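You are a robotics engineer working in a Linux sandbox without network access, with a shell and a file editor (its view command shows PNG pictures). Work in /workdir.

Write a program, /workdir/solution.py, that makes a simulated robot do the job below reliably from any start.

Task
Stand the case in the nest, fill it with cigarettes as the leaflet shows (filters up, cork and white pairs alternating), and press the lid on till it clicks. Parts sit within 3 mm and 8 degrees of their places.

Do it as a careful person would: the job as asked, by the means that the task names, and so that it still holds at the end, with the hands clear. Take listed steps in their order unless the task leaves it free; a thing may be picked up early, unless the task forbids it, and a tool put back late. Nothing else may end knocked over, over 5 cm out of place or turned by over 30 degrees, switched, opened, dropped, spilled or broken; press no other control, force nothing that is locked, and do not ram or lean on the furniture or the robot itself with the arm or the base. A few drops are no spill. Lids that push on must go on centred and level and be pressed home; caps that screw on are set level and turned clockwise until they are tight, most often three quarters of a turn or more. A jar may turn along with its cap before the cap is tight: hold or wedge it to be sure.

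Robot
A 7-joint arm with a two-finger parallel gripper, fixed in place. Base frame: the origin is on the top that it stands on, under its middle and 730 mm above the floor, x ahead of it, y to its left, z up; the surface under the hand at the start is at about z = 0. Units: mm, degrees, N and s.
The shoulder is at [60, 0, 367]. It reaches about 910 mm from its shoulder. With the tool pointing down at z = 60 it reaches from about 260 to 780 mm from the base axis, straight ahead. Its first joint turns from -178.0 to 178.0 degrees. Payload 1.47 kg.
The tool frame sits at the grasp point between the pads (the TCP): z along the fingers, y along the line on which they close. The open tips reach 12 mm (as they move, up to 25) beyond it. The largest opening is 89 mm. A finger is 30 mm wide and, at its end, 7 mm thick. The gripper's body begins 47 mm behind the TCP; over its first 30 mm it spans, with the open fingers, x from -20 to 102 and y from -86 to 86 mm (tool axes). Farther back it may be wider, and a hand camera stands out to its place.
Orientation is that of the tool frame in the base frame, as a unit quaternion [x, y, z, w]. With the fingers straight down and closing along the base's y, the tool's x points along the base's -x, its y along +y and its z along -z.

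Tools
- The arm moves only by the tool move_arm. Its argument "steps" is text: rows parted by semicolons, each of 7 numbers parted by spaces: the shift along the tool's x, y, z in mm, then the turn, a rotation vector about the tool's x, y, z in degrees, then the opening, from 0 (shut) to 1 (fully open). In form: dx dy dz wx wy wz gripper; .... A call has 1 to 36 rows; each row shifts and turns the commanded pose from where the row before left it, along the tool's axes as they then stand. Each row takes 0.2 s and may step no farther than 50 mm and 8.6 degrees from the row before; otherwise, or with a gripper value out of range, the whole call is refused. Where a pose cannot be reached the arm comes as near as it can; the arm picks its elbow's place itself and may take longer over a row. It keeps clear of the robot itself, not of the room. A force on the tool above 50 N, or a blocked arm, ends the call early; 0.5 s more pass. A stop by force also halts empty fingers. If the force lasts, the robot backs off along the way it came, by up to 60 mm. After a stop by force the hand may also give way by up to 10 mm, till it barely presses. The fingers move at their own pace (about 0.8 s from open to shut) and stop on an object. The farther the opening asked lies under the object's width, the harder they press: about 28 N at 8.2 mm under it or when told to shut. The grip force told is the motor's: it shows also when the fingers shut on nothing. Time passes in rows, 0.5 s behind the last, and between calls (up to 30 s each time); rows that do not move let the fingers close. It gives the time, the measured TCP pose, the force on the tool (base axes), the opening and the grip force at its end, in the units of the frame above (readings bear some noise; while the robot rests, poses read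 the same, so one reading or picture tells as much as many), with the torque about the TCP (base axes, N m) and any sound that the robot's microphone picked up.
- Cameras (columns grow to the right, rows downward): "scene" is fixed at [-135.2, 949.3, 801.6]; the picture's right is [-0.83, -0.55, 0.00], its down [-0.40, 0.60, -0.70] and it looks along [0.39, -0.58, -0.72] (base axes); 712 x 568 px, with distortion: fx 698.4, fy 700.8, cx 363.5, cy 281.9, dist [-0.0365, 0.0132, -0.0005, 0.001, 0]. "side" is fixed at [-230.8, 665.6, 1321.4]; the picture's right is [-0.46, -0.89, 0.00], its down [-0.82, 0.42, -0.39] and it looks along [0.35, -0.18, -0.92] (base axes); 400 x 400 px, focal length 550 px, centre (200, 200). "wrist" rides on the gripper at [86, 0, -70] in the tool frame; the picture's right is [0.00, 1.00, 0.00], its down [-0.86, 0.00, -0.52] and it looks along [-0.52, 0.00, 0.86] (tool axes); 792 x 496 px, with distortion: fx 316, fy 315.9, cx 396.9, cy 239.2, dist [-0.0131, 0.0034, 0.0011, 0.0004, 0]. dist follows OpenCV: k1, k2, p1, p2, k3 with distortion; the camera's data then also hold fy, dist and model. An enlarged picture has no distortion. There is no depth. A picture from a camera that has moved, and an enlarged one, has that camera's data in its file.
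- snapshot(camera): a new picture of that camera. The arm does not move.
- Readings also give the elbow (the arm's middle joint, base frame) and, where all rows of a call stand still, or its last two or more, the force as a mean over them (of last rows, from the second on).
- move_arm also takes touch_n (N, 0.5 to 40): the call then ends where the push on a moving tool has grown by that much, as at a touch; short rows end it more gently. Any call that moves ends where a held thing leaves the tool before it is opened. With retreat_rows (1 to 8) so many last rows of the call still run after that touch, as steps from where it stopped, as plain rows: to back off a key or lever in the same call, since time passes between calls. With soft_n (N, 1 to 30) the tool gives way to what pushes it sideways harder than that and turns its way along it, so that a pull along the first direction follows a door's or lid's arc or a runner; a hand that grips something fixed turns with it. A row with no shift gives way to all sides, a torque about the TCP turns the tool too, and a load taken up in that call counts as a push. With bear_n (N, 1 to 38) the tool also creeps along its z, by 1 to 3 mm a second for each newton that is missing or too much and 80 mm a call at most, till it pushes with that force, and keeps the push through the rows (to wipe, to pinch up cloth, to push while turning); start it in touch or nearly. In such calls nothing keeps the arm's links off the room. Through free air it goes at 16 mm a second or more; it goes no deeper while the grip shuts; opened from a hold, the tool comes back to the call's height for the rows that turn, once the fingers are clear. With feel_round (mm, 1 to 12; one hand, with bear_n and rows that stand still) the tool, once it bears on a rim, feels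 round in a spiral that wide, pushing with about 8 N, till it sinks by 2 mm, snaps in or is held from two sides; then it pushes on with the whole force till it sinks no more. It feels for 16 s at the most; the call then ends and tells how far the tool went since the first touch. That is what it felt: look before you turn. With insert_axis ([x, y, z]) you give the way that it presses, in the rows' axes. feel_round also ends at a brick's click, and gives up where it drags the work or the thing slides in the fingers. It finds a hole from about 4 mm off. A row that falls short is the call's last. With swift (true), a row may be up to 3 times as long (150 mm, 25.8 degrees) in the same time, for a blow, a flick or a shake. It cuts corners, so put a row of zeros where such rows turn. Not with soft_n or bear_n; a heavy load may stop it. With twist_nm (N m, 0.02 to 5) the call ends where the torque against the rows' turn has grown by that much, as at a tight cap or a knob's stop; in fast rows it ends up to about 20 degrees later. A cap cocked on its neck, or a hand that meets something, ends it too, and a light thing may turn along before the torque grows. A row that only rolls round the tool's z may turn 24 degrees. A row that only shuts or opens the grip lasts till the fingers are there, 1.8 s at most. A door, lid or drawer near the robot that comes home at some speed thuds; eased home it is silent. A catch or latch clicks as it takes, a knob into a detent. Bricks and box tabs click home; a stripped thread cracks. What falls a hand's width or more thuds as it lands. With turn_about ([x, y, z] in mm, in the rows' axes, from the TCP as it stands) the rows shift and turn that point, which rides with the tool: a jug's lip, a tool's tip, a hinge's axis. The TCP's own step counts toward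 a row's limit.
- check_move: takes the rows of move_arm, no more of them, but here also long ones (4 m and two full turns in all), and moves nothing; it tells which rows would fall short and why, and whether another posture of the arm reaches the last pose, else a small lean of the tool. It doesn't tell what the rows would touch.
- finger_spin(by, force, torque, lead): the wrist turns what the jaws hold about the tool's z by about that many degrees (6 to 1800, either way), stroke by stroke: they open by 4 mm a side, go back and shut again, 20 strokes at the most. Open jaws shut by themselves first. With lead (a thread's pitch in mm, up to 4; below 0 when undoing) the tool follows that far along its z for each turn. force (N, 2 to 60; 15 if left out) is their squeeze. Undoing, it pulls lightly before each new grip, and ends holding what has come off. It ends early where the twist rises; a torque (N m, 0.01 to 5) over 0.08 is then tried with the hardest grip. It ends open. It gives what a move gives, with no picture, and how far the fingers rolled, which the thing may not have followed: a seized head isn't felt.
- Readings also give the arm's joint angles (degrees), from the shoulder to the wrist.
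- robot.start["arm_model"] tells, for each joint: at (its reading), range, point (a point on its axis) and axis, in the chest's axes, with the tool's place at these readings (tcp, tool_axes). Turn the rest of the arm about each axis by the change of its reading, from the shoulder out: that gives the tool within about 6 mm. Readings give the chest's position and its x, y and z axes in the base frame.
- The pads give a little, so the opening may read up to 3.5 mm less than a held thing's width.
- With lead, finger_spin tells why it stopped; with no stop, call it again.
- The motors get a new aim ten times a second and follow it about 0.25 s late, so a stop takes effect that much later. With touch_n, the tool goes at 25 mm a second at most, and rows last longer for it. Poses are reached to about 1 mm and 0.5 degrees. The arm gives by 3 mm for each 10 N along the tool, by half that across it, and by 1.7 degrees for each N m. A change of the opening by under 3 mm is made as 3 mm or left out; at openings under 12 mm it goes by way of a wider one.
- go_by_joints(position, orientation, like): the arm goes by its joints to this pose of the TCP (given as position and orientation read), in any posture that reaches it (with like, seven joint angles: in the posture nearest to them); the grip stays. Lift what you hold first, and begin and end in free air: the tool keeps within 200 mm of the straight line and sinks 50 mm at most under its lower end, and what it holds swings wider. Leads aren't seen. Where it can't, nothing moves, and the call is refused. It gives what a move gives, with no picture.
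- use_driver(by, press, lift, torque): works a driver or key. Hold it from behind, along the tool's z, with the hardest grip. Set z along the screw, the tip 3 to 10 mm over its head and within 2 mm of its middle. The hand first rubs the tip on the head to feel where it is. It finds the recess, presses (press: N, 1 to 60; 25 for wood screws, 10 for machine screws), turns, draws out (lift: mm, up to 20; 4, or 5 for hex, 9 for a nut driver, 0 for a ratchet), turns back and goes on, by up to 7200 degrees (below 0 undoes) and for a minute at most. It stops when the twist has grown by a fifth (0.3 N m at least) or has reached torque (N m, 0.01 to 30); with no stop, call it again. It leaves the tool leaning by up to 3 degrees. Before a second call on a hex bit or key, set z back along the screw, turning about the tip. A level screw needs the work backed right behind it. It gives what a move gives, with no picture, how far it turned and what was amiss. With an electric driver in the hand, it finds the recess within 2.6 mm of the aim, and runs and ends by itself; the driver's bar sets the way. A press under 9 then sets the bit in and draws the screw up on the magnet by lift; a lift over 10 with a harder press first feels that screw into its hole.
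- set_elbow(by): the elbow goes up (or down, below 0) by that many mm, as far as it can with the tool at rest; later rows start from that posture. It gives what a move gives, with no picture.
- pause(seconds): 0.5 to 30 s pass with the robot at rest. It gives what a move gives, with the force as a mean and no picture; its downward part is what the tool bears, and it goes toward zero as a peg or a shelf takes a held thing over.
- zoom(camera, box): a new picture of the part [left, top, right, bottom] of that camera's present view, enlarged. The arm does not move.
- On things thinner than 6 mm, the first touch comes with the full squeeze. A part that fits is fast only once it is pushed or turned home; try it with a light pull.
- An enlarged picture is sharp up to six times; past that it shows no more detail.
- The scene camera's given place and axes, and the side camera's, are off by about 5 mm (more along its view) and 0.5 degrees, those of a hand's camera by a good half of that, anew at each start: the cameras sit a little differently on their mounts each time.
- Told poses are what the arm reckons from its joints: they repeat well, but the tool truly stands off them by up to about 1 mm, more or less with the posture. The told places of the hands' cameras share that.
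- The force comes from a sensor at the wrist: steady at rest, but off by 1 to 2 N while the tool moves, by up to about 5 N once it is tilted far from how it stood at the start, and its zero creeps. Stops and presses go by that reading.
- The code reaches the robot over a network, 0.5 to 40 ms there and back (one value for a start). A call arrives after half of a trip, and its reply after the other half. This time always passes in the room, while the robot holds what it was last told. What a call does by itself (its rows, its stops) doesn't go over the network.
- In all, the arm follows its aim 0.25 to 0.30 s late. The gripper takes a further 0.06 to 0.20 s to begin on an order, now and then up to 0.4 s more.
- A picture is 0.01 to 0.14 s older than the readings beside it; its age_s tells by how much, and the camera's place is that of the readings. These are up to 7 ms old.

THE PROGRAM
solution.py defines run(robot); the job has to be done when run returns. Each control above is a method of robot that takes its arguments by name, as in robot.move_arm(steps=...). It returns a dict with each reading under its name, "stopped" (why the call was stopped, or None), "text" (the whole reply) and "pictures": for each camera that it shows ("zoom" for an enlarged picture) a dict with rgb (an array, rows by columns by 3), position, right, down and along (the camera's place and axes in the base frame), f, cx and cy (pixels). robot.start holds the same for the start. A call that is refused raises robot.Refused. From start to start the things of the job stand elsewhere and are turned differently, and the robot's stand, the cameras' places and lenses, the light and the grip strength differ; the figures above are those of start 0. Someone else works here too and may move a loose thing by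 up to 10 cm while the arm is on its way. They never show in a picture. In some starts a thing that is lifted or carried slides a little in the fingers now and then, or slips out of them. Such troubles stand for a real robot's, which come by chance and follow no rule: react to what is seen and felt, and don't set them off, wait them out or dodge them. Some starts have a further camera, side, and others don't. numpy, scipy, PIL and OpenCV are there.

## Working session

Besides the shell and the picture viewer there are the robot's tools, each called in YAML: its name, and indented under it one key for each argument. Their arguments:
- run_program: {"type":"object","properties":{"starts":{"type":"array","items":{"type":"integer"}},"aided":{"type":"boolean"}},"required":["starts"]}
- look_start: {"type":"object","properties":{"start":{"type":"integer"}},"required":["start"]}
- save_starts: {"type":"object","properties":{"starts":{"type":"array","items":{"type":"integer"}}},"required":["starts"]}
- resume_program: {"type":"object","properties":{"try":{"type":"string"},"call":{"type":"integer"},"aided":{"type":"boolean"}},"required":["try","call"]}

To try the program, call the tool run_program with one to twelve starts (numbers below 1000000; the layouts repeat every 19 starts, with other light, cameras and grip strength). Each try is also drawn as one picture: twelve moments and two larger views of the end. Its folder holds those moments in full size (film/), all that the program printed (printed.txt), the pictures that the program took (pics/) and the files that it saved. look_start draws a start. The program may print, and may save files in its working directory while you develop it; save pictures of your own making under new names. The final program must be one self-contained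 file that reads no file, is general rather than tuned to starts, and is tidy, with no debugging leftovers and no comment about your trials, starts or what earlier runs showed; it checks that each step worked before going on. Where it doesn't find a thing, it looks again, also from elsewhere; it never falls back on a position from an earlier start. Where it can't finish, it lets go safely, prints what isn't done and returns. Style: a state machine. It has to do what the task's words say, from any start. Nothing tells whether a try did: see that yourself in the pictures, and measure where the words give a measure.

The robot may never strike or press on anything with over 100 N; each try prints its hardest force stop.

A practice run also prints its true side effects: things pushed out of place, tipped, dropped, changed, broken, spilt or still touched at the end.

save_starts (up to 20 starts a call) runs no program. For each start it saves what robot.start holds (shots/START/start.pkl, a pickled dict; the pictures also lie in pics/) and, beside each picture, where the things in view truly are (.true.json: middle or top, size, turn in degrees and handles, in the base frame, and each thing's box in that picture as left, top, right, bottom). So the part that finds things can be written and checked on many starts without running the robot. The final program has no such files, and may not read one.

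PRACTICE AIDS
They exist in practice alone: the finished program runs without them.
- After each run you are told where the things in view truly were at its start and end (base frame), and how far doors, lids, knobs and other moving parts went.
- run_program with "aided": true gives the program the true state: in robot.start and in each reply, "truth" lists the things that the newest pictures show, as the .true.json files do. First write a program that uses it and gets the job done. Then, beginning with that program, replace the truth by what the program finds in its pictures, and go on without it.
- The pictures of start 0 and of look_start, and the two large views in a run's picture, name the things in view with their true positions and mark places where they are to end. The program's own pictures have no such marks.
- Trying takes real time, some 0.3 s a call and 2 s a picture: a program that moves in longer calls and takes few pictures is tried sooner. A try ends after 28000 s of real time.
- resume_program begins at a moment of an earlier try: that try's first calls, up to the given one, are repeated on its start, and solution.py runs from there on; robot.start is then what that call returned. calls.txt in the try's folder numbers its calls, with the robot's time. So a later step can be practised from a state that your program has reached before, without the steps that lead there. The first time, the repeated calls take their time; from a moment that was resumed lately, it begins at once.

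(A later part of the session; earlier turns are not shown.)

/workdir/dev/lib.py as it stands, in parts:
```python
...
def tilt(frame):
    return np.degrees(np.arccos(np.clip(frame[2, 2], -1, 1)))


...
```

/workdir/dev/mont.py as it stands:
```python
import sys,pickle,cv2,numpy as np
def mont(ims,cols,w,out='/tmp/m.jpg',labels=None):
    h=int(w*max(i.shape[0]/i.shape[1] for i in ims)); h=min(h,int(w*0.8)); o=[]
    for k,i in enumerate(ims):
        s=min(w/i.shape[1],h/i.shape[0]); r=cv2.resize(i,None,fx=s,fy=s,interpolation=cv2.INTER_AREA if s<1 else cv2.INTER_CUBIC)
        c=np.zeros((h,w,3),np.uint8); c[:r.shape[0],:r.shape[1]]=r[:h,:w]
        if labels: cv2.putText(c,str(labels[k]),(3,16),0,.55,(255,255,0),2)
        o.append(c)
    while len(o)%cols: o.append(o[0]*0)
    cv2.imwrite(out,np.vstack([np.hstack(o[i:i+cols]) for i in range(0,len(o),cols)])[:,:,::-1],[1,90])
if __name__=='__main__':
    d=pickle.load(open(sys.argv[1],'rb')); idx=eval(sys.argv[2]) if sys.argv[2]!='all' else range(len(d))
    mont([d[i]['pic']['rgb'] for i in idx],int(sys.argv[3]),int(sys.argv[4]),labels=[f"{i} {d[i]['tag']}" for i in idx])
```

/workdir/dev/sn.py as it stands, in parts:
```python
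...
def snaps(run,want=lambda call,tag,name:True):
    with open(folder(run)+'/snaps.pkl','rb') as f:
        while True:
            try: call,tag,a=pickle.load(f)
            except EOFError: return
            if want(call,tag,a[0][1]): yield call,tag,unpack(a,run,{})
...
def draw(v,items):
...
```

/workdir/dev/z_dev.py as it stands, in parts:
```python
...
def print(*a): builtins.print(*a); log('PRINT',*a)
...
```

```bash
cd /workdir/runs/042_start68131 && cat printed.txt; grep -n "PRINT\|REPLY\|choose\|stroke\|lowered" log.txt | cut -c1-170 | head -70
```

```text
deliver: the thing slipped out of the fingers
deliver: the case does not go in
deliver: the thing slipped out of the fingers
shove: the white cigarette cannot be taken
fetch: the thing slipped out of the fingers
fetch: the fingers missed the white cigarette
deliver: the thing slipped out of the fingers
Done: the case is filled and shut.
calls 562 cpu 159 mem 266
28:[96] choose case 2 w72/88 skew 0 lean 10/0 head 19/84 to [516.5 153.5  14. ] 0.4s
32:[105]   REPLY move_arm DELIBERATE DROP [432.0, -122.0, 239.9] | thud [0.4, 0.1, 0.1] 68.1
33:[106] PRINT deliver: the thing slipped out of the fingers
35:[111] choose case 2 w72/88 skew 0 lean 5/0 head 46/84 to [516.5 153.5  14. ] 0.1s
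44:[127]   REPLY move_arm stopped in row 11: touch [515.5, 152.2, 84.2] | None [-0.3, 0.0, -0.5] 73.6
48:[134]   REPLY move_arm stopped in row 9: touch [518.0, 151.2, 89.0] | None [0.7, 0.5, 1.3] 73.3
52:[141]   REPLY move_arm stopped in row 10: touch [517.3, 153.4, 85.5] | None [0.5, -0.7, -0.2] 73.3
56:[148]   REPLY move_arm stopped in row 9: touch [517.0, 148.8, 89.7] | None [0.3, -0.2, 0.6] 72.8
60:[155]   REPLY move_arm stopped in row 10: touch [516.5, 153.4, 86.0] | None [0.1, -0.8, -0.1] 72.8
61:[157] PRINT deliver: the case does not go in
69:[172]   REPLY move_arm stopped in row 13: touch [515.8, 152.7, 68.1] | None [0.7, 0.0, 0.2] 72.3
70:[173] lowered case [515.8 153.7  14.5] [0.6 0.2 0.2]
72:[179] choose cork cigarette 24 w8/24 skew 0 lean 0/0 head 30/24 to [490.1 150.7  59.6] 0.1s
81:[195]   REPLY move_arm stopped in row 22: touch [490.3, 149.7, 125.1] | None [0.7, 0.2, 0.6] 7.5
82:[196] lowered cork cigarette [490.6 151.5  19.3] [0.8 0.1 0.2]
84:[199] choose cork cigarette 24 w8/24 skew 0 lean 0/0 head 15/24 to [491.7 163.4  59.2] 0.1s
93:[215] lowered cork cigarette [492.1 164.3  43.5] [0.5 0.  0.4]
95:[218] choose cork cigarette 24 w8/24 skew 0 lean 0/0 head 30/24 to [515.3 148.   59.3] 0.0s
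104:[234] lowered cork cigarette [515.6 147.7  40.5] [ 0.5 -0.1  0.1]
106:[237] choose cork cigarette 24 w8/24 skew 0 lean 10/10 head 15/24 to [516.6 160.5  59.1] 0.1s
115:[253] lowered cork cigarette [515.5 159.8  44.9] [0.4 0.  0.1]
117:[256] choose cork cigarette 24 w8/24 skew 0 lean 10/10 head 30/24 to [540.1 144.9  59.1] 0.1s
126:[272] lowered cork cigarette [539.7 144.8  43. ] [0.5 0.1 0. ]
128:[275] choose cork cigarette 24 w8/24 skew 0 lean 20/20 head 30/24 to [541.2 157.6  59.1] 0.1s
137:[291] lowered cork cigarette [541.2 157.1  47.5] [ 0.6 -0.1  0. ]
139:[294] choose white cigarette 24 w8/24 skew 0 lean 0/0 head -30/23 to [502.4 148.8  59.6] 0.1s
148:[310] lowered white cigarette [502.5 148.9  42.9] [ 0.7 -0.1  0.2]
150:[313] choose white cigarette 24 w8/24 skew 0 lean 0/0 head -15/23 to [504.2 161.6  59.1] 0.1s
153:[320]   REPLY move_arm DELIBERATE DROP [445.0, -64.4, 290.2] | thud [0.6, 0.0, 0.2] 5.7
154:[321] PRINT deliver: the thing slipped out of the fingers
160:[335] choose white cigarette 24 NONE 0.2s
161:[335] choose white cigarette 96 NONE 0.2s
162:[335] choose white cigarette 216 w8/24 skew 0 lean 0/0 head -45/52 to [299.5 310.4   4.2] 0.5s
166:[346]   REPLY move_arm stopped in row 15: touch [332.9, 353.1, 26.0] | None [0.3, 0.4, 1.1] 8.1
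167:[347] lowered white cigarette [299.4 310.4   4.5] [0.3 0.4 0.7]
170:[353] choose white cigarette 24 w8/24 skew 0 lean 35/55 head 52/-97 to [504.2 161.6  59.1] 0.6s
185:[377] lowered white cigarette [504.  160.5  37.5] [0.7 0.1 0.2]
187:[380] choose white cigarette 24 NONE 1.4s
188:[380] choose white cigarette 96 NONE 1.4s
189:[380] choose white cigarette 216 NONE 1.3s
190:[380] choose white cigarette 96 NONE 1.5s
191:[380] choose white cigarette 216 NONE 1.3s
192:[380] PRINT shove: the white cigarette cannot be taken
198:[387] choose white cigarette 24 w8/24 skew 0 lean 0/0 head -15/24 to [504.1 161.6  59.9] 0.1s
201:[393]   REPLY move_arm DELIBERATE DROP [375.3, -55.5, 142.6] | None [0.7, 0.1, 0.2] 5.7
202:[394] PRINT fetch: the thing slipped out of the fingers
207:[399] choose white cigarette 24 w8/24 skew 0 lean 0/0 head 7/24 to [504.1 161.6  59.9] 0.1s
216:[415] lowered white cigarette [504.8 161.4  41.4] [0.4 0.1 0.4]
218:[418] choose white cigarette 24 w8/24 skew 0 lean 0/0 head 0/23 to [528.  146.1  59.1] 0.1s
227:[434] lowered white cigarette [526.6 145.5  43. ] [0.5 0.  0.3]
229:[437] choose white cigarette 24 w8/24 skew 0 lean 20/35 head -102/84 to [528.8 158.7  59. ] 1.3s
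232:[444] PRINT fetch: the fingers missed the white cigarette
236:[449] choose white cigarette 24 w8/24 skew 0 lean 5/35 head -85/84 to [528.8 158.7  59. ] 1.0s
245:[465] lowered white cigarette [529.  157.6  50.5] [0.4 0.3 0.3]
250:[476] choose lid 2 w72/88 skew 0 lean 27/68 head -107/84 to [516.1 153.4  74.1] 1.4s
253:[483]   REPLY move_arm DELIBERATE DROP [500.2, -5.2, 190.2] | thud [0.3, 0.1, 0.3] 68.1
254:[484] PRINT deliver: the thing slipped out of the fingers
258:[498] choose lid 2 NONE 0.0s
259:[498] choose lid 36 NONE 0.0s
260:[498] choose lid 36 w72/88 skew 0 lean 38/52 head 139/-61 to [ 458.5 -228.9   18.1] 0.8s
265:[512]   REPLY move_arm stopped in row 15: touch [461.6, -235.3, 31.9] | None [0.0, 0.3, 0.9] 71.2
266:[513] lowered lid [ 459.  -229.2   19.1] [0.  0.2 0.7]
269:[521] choose lid 2 w72/88 skew 0 lean 37/53 head -61/84 to [516.1 153.4  74.1] 1.1s
278:[540]   REPLY move_arm stopped in row 16: touch [512.9, 129.8, 130.7] | None [0.3, 0.3, 0.3] 72.3
280:[542] lowered lid [517.  158.9  72.3] [-0.9 -1.1  9. ]
283:[553]   REPLY move_arm stopped in row 9: touch [516.7, 154.6, 147.8] | None [-0.1, 0.0, 1.2] 0.0
284:[554]   REPLY move_arm  [517.3, 154.8, 146.2] | snap [-4.0, -0.8, 11.6] 0.0
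286:[561] PRINT Done: the case is filled and shut.
```

```bash
cd /workdir/runs/042_start68131 && sed -n '34,71p;168,250p' log.txt | cut -c1-150
```

```text
[111] identify case [ 451.6 -125.4   37.5] tilt 5.2 moved [21.3 -5.7 -2.6] 6.0deg q0.60 m0.62 err [-3.4  3.6  1.5] tilt 0
[111] choose case 2 w72/88 skew 0 lean 5/0 head 46/84 to [516.5 153.5  14. ] 0.1s
[113] confirm case [ 453.3 -127.3   36.3] tilt 4.2 moved [ 1.7 -1.9 -1.2] 2.0deg q0.63 m0.85 err [-1.7  1.7  0.3] tilt 0
[116] grip True 15.5 73.6
[120]   target nest [516.3 153.4  18. ] tilt 0.0 moved [-0.1 -0.1 -0. ] 0.0deg q0.85 m1.00 err [ 0.3  0.4 -0. ] tilt 0
[121]   scene nest q0.94
[121]   held(2) case [516.5 152.2 109.1] tilt 2.0 moved [-0.3 -0.7 -0.1] 2.1deg q0.53 m0.73 err [-0.5  0.2  0.1] tilt 4
[124]   target nest [516.4 153.1  18.1] tilt 0.0 moved [ 0.1 -0.3  0.1] 0.1deg q0.99 m1.00 err [0.4 0.1 0.1] tilt 0
[125]   scene nest q0.95
[125]   held(2) case [516.3 153.9  83.8] tilt 0.7 moved [0.3 0.5 1.2] 0.4deg q0.67 m0.72 err [-0.7  0.9  0.8] tilt 2
[127]   REPLY move_arm stopped in row 11: touch [515.5, 152.2, 84.2] | None [-0.3, 0.0, -0.5] 73.6
[131]   target nest [516.5 153.4  18.3] tilt 0.0 moved [0.1 0.3 0.3] 0.2deg q0.96 m0.99 err [0.5 0.4 0.3] tilt 0
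[132]   scene nest q0.88
[132]   held(2) case [517.8 153.9  83.4] tilt 1.6 moved [ 0.3  0.4 -0.1] 1.8deg q0.66 m0.70 err [-0.2  1.9  1.4] tilt 2
[134]   REPLY move_arm stopped in row 9: touch [518.0, 151.2, 89.0] | None [0.7, 0.5, 1.3] 73.3
[138]   target nest [516.5 153.2  18.1] tilt 0.0 moved [-0.  -0.2  0.1] 0.1deg q0.93 m1.00 err [0.5 0.2 0.1] tilt 0
[139]   scene nest q0.94
[139]   held(2) case [516.3 151.6  83.5] tilt 4.3 moved [-0.  -1.5  0. ] 4.8deg q0.64 m0.71 err [0.3 0.6 1.5] tilt 4
[141]   REPLY move_arm stopped in row 10: touch [517.3, 153.4, 85.5] | None [0.5, -0.7, -0.2] 73.3
[145]   target nest [516.7 153.   18. ] tilt 0.0 moved [ 0.2 -0.2  0. ] 0.0deg q0.92 m0.98 err [ 0.7 -0.   0. ] tilt 0
[146]   scene nest q0.94
[146]   held(2) case [516.3 153.6  82.7] tilt 0.9 moved [ 0.   0.  -0.4] 1.2deg q0.73 m0.71 err [0.3 0.6 0.7] tilt 1
[148]   REPLY move_arm stopped in row 9: touch [517.0, 148.8, 89.7] | None [0.3, -0.2, 0.6] 72.8
[152]   target nest [516.6 153.2  18. ] tilt 0.0 moved [-0.1  0.2  0. ] 0.0deg q0.93 m1.00 err [0.6 0.2 0. ] tilt 0
[153]   scene nest q0.92
[153]   held(2) case [516.6 152.8  83.1] tilt 1.4 moved [-0.1  0.6  0.4] 1.6deg q0.77 m0.70 err [0.6 0.8 1.1] tilt 1
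[155]   REPLY move_arm stopped in row 10: touch [516.5, 153.4, 86.0] | None [0.1, -0.8, -0.1] 72.8
[157] PRINT deliver: the case does not go in
[162] identify nest [516.4 153.6  17.8] tilt 0.0 moved [-0.2  0.4 -0.3] 0.1deg q0.95 m0.98 err [ 0.4  0.6 -0.2] tilt 0
[165]   target nest [516.5 153.4  18. ] tilt 0.0 moved [ 0.1 -0.3 -0. ] 0.0deg q0.72 m0.92 err [ 0.5  0.4 -0. ] tilt 0
[166]   scene nest q0.92
[166]   held(2) case [516.2 152.9 106.9] tilt 0.9 moved [ 0.2 -1.3 -1.4] 0.7deg q0.74 m0.68 err [ 0.2 -0.1 -0.1] tilt 1
[169]   target nest [516.1 153.3  18.5] tilt 0.0 moved [-0.4 -0.1  0.5] 0.0deg q0.89 m0.94 err [0.1 0.3 0.5] tilt 0
[170]   scene nest q0.92
[170]   held(2) case [516.  153.2  83.2] tilt 0.2 moved [-0.5 -0.1  0.3] 0.2deg q0.81 m0.69 err [0.  0.2 0.2] tilt 0
[172]   REPLY move_arm stopped in row 13: touch [515.8, 152.7, 68.1] | None [0.7, 0.0, 0.2] 72.3
[173] lowered case [515.8 153.7  14.5] [0.6 0.2 0.2]
[179] identify case [515.9 154.2  50.6] tilt 0.2 moved [0.2 0.6 0.2] 0.1deg q0.92 m0.83 err [-0.1  1.2  0.6] tilt 0
[353] idstick white cigarette [331.1 349.    4. ] tilt 90.0 moved [ 1.2 -1.  -0.6] 0.2deg q0.85 m1.00 err [1.1 1.  0. ] tilt 90
[353] idstick white cigarette [331.1 349.    4. ] tilt 90.0 moved [-0.6 -1.3 -4.7] 7.0deg q0.82 m1.00 err [1.1 1.  0. ] tilt 90
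[353] choose white cigarette 24 w8/24 skew 0 lean 35/55 head 52/-97 to [504.2 161.6  59.1] 0.6s
[355] untwist [ 48.6  12.3   2.1 134.7  -0.7  33.3 -81.5]
[357] confirm white cigarette [330.8 349.    4.3] tilt 90.1 moved [-0.3 -0.1  0.3] 0.1deg q0.99 m1.00 err [0.8 1.  0.3] tilt 90
[360] grip True 21.9 8.1
[365]   scene case q0.50
[365]   held(1) white cigarette [501.7 144.  187. ] tilt 21.0 moved [ -2.  -16.9   4.6] 20.8deg q0.73 m0.90 err [ -2.3 -16.    5. ] tilt 1
[367]   target case [516.  154.2  51.1] tilt 0.0 moved [-0.1  0.3  1.1] 0.3deg q0.88 m0.14 err [-0.   1.2  1.1] tilt 0
[368]   scene case q0.50
[368]   held(1) white cigarette [503.2 156.  182.9] tilt 7.0 moved [ 0.1 -6.3  1.5] 7.1deg q0.81 m0.65 err [ -2.8 -23.   -0.1] tilt 21
[370]   target case [516.4 154.5  50.1] tilt 0.0 moved [0.4 0.3 0.1] 0.2deg q0.95 m0.48 err [0.4 1.5 0.1] tilt 0
[371]   scene case q0.87
[371]   held(2) white cigarette [503.2 163.  182.6] tilt 0.8 moved [0.1 0.8 0. ] 0.6deg q0.93 m0.23 err [ -2.8 -22.   -3.4] tilt 28
[374]   target case [515.9 154.   50.9] tilt 0.0 moved [-0.5 -0.5  0.9] 0.0deg q0.92 m0.52 err [-0.1  1.   0.9] tilt 0
[375]   scene case q0.95
[375]   held(2) white cigarette [505.3 167.5 141.4] tilt 6.1 moved [ 0.1  5.8 -3.2] 6.0deg q0.87 m0.60 err [ -1.7 -16.5  -5.6] tilt 27
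[377] lowered white cigarette [504.  160.5  37.5] [0.7 0.1 0.2]
[380] incell white cigarette [500.9 164.5  66.9] tilt 3.1 moved [-3.2  2.9 -2. ] 3.1deg q0.58 m1.00 err [ -4.1 -14.5   3.9] tilt 15
[380] choose white cigarette 24 NONE 1.4s
[380] choose white cigarette 96 NONE 1.4s
[380] choose white cigarette 216 NONE 1.3s
[380] choose white cigarette 96 NONE 1.5s
[380] choose white cigarette 216 NONE 1.3s
[380] PRINT shove: the white cigarette cannot be taken
[383] untwist [ 39.4  28.3  -2.9  94.2 -23.2  82.4 140.8]
[387] idstick white cigarette [501.1 164.8  66.1] tilt 5.0 moved [ 0.2  0.2 -0.8] 2.2deg q0.58 m0.66 err [ -3.9 -14.2   3.1] tilt 15
[387] idstick white cigarette [491.4 162.2  68.4] tilt 1.4 moved [-12.7   0.6  -0.5] 3.3deg q0.79 m0.00 err [-11.6  14.2   0.4] tilt 0
[387] idstick white cigarette [540.4 158.1  66.3] tilt 3.3 moved [11.3 -0.8 -2.6] 6.0deg q0.71 m0.00 err [37.4 10.1 -1.7] tilt 0
[387] idstick white cigarette [505.  179.5  63.7] tilt 14.6 moved [ 0.2 -3.2 10.8] 5.3deg q0.83 m0.94 err [0.  0.5 0.7] tilt 15
[387] choose white cigarette 24 w8/24 skew 0 lean 0/0 head -15/24 to [504.1 161.6  59.9] 0.1s
[389] racked white cigarette [374.7 -55.6  61. ] tilt 0.1 moved [-1.2 -0.2  0. ] 0.0deg q0.98 m0.42 err [-0.3  0.4 -0. ] tilt 0
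[392] grip True 22.1 8.1
[393]   REPLY move_arm DELIBERATE DROP [375.3, -55.5, 142.6] | None [0.7, 0.1, 0.2] 5.7
[394] PRINT fetch: the thing slipped out of the fingers
[399] idstick white cigarette [375.3 -55.6  61.5] tilt 0.1 moved [ 0.9 -0.3 11.5] 4.7deg q0.87 m0.73 err [0.3 0.4 0.5] tilt 0
[399] idstick white cigarette [375.2 -55.6  61.4] tilt 0.1 moved [-0.7 -0.3  0.5] 7.1deg q1.00 m0.73 err [0.2 0.4 0.4] tilt 0
[399] idstick white cigarette [349.8 -91.2  61.2] tilt 13.9 moved [ 9.2 -0.5  0.2] 13.8deg q0.18 m-0.13 err [-25.2 -35.2   0.2] tilt 0
[399] idstick white cigarette [371.1 -66.1  63.2] tilt 13.4 moved [-0.5 -0.9 -5.5] 177.6deg q0.52 m0.60 err [ -3.9 -10.1   2.2] tilt 0
[399] choose white cigarette 24 w8/24 skew 0 lean 0/0 head 7/24 to [504.1 161.6  59.9] 0.1s
[401] racked white cigarette [374.8 -55.8  61.4] tilt 0.1 moved [-0.4 -0.2  0. ] 0.0deg q1.00 m0.72 err [-0.2  0.2  0.4] tilt 0
[404] grip True 21.6 8.1
[408]   target case [516.  154.1  50.3] tilt 0.0 moved [0.1 0.1 0.3] 0.1deg q0.79 m0.76 err [-0.   1.1  0.3] tilt 0
[409]   scene case q0.90
[409]   held(2) white cigarette [505.6 162.1 183.2] tilt 0.2 moved [0.9 0.6 1.1] 0.4deg q0.85 m0.57 err [0.6 1.1 1.2] tilt 0
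[412]   target case [516.2 153.8  50.1] tilt 0.0 moved [ 0.3 -0.3  0.1] 0.0deg q0.93 m0.70 err [0.2 0.8 0.1] tilt 0
[413]   scene case q0.90
[413]   held(2) white cigarette [504.4 161.6 143.9] tilt 0.4 moved [ 0.2 -0.  -0.9] 0.2deg q0.96 m0.47 err [0.4 0.6 0.9] tilt 0
[415] lowered white cigarette [504.8 161.4  41.4] [0.4 0.1 0.4]
[418] incell white cigarette [504.2 161.1  68.7] tilt 0.2 moved [-0.3 -0.4  0.6] 0.2deg q0.91 m0.48 err [0.2 1.1 0.7] tilt 0
[418] choose white cigarette 24 w8/24 skew 0 lean 0/0 head 0/23 to [528.  146.1  59.1] 0.1s
[420] racked white cigarette [410.  -20.5  60.9] tilt 0.1 moved [-1.3 -0.4  0. ] 0.0deg q0.98 m0.62 err [-0.   0.5 -0.1] tilt 0
[423] grip True 22.2 7.5
[427]   target case [515.9 154.   50.3] tilt 0.0 moved [-0.4  0.2  0.3] 0.1deg q0.81 m0.56 err [-0.1  1.   0.3] tilt 0
[428]   scene case q0.89
[428]   held(2) white cigarette [529.6 145.8 183.5] tilt 0.6 moved [1.  0.3 0.8] 0.5deg q0.93 m0.62 err [0.6 0.8 0.5] tilt 1
[431]   target case [515.5 153.8  50. ] tilt 0.0 moved [-0.4 -0.2  0. ] 0.1deg q0.84 m0.73 err [-0.5  0.8  0. ] tilt 0
[432]   scene case q0.90
[432]   held(2) white cigarette [527.2 146.  145. ] tilt 0.2 moved [-0.2 -0.   0.5] 0.3deg q0.94 m0.53 err [0.2 1.  1. ] tilt 0
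[434] lowered white cigarette [526.6 145.5  43. ] [0.5 0.  0.3]
[437] incell white cigarette [527.5 145.2  68.3] tilt 0.3 moved [ 0.2 -1.   0.3] 0.3deg q0.87 m0.65 err [-0.5  1.2  0.3] tilt 0
[437] choose white cigarette 24 w8/24 skew 0 lean 20/35 head -102/84 to [528.8 158.7  59. ] 1.3s
[439] confirm white cigarette [504.5 177.7  59.5] tilt 17.1 moved [-0.6 -1.8 -4.2] 3.2deg q0.69 m0.81 err [ -1.5 -13.3  13.5] tilt 26
[442] grip False 0.1 4.4
[444] PRINT fetch: the fingers missed the white cigarette
[449] idstick white cigarette [510.7 191.1  54. ] tilt 23.2 moved [ 6.2 13.4 -5.5] 11.5deg q0.23 m0.82 err [ 1.7 -2.9  9. ] tilt 29
[449] idstick white cigarette [540.6 157.2  64.9] tilt 2.3 moved [11.8 -1.4 -3.1] 3.1deg q0.66 m0.00 err [12.6 13.2 -3.1] tilt 0
[449] idstick white cigarette [509.9 194.3  45.3] tilt 29.6 moved [-1.2 -3.5 -2.4] 9.3deg q0.87 m0.91 err [0.9 0.3 0.3] tilt 29
[449] choose white cigarette 24 w8/24 skew 0 lean 5/35 head -85/84 to [528.8 158.7  59. ] 1.0s
[451] confirm white cigarette [510.  194.6  45.3] tilt 29.5 moved [0.1 0.3 0. ] 0.1deg q1.00 m0.66 err [1.  0.6 0.3] tilt 29
[454] grip True 22.6 8.1
[458]   target case [516. 153.  50.] tilt 0.0 moved [ 0.5 -0.8  0. ] 0.2deg q0.93 m0.75 err [ 1. -0.  0.] tilt 0
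[459]   scene case q0.89
[459]   held(2) white cigarette [530.2 160.5 182.6] tilt 0.5 moved [1.2 1.6 0.7] 0.5deg q0.90 m0.64 err [1.2 0.5 0.6] tilt 0
[462]   target case [516.2 152.9  50.1] tilt 0.0 moved [ 0.2 -0.1  0.1] 0.0deg q0.98 m0.53 err [ 1.2 -0.1  0.1] tilt 0
[463]   scene case q0.88
[463]   held(2) white cigarette [529.8 158.4 144.6] tilt 0.1 moved [ 0.4 -0.2  0.3] 0.4deg q0.89 m0.65 err [0.8 0.4 0.6] tilt 1
[465] lowered white cigarette [529.  157.6  50.5] [0.4 0.3 0.3]
[468] incell white cigarette [529.4 158.1  68. ] tilt 0.2 moved [ 0.   0.4 -0.1] 0.2deg q0.99 m1.00 err [ 0.4  0.1 -0. ] tilt 0
[472]   target case [516.1 153.4  50.1] tilt 0.0 moved [-0.1  0.5  0.1] 0.1deg q0.88 m0.50 err [1.1 0.4 0.1] tilt 0
[472] inspect 10 0.3s
[476] identify lid [478.  -58.9  24.6] tilt 93.8 moved [-0.6  0.9 -0. ] 0.5deg q0.96 m1.03 err [1.  1.1 0.6] tilt 94
[476] choose lid 2 w72/88 skew 0 lean 27/68 head -107/84 to [516.1 153.4  74.1] 1.4s
```

```bash
cd /workdir/dev && cat > t_x1.py <<'E'
from sn import *
from mont import mont
ims=[]
for call,tag,a in snaps('042_start68131',lambda c,t,n: t.startswith('held') and 364<=c<=375):
    shape,frame,views,doubt,hunt,others,about,r=a
    print(call,tag,doubt,r[1],tilt(frame),tilt(r[0]))
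    for v in views:
        ims.append(draw(v,[(shape,r[0])]))
    if call==365: ims.append(draw(views[0],[(shape,frame)]))
mont(ims,3,520)
E
python t_x1.py; cat p4_vision.py | sed -n 1,60p
```

```text
365 held(1) (2.5, 0.4, 3, 0.4, 5, 0.4) 0.7291122261725661 0.16816351431441295 20.9897878153505
368 held(1) (2.5, 0.4, 3, 0.4, 5, 0.4) 0.8140319180279856 0.07254379206322263 7.0087393491110745
371 held(2) (2.5, 0.4, 3, 0.4, 5, 0.4) 0.9269808162735662 0.20060991551029136 0.7689116933076665
375 held(2) (2.5, 0.4, 3, 0.4, 5, 0.4) 0.8736482066884637 0.153321376364403 6.064764842303955
# ---------------------------------------------------------------- seeing

# Doubts: how far a pose may be off, in shifts along x, y, z and in turns about them.
ON_THE_TABLE = (5, 5, 0.2, 0.1, 0.1, 3)
IN_PLACE = (1.5, 1.5, 0.4, 0, 0, 1)
IN_THE_RACK = (2, 2, 0.3, 0.3, 0.3, 0)
IN_A_CELL = (1, 1, 2, 0.7, 0.7, 0)
IN_THE_FINGERS = (2.5, 0.4, 3, 0.4, 5, 0.4)
JUST_SEEN = (1.5, 1.5, 0.8, 0.6, 0.6, 1)
FREE = (5, 5, 5, 8, 8, 8)
FIXED = (0,) * 6
WOBBLE = 0.5


def ramp(values, zero, one):
    return np.clip((values - zero) / (one - zero), 0, 1)


def log_colours(rgb):
    """Per pixel: redness, blueness and brightness, on a logarithmic scale."""
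    red, green, blue = cv2.split(np.log(cv2.GaussianBlur(rgb.astype(np.float32), (0, 0), 0.8) + 2))
    return np.dstack([red - green, blue - green, green])


def table_colour(views):
    """The colour of the green table top as one camera shows it; all paints are judged against it."""
    colours = np.vstack([log_colours(view.rgb)[::4, ::4].reshape(-1, 3) for view in views])
    colours = colours[colours[:, 2] > 3.8]
    greenness = colours[:, 0] + colours[:, 1]
    green = colours[greenness < np.percentile(greenness, 12) + 0.08]
    return np.median(green[green[:, 0] < np.percentile(green[:, 0], 25) + 0.1], axis=0)


class Camera:
    """What has been learnt about a camera: its colour cast, and how far it sits off its told place."""

    def __init__(self):
        self.table = np.array([-0.2, -0.13, 4.8])
        self.offset = np.eye(4)
        self.doubt = (4, 4, 7, 0.5, 0.5, 0.5)


class View:
    """One picture, free of distortion, with the blocks that stand in front of the things in it."""

    def __init__(self, picture, camera, blinds=()):
        self.camera, self.blinds = camera, list(blinds)
        axes = np.array([picture["right"], picture["down"], picture["along"]]).T
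        self.told = pose(Rotation.from_matrix(axes).as_matrix(), picture["position"])
        self.focal, self.centre = picture["f"], np.array([picture["cx"], picture["cy"]])
        self.rgb = picture["rgb"]
        if picture.get("dist") is not None:
            def lens(fy):
                return np.array([[self.focal, 0, self.centre[0]], [0, fy, self.centre[1]], [0, 0, 1]])
            distortion = np.array(picture["dist"], float)
            self.rgb = cv2.undistort(self.rgb, lens(picture["fy"]), distortion, None, lens(self.focal))
        self.size = np.array(self.rgb.shape[1::-1])
        self.paints = {}
```

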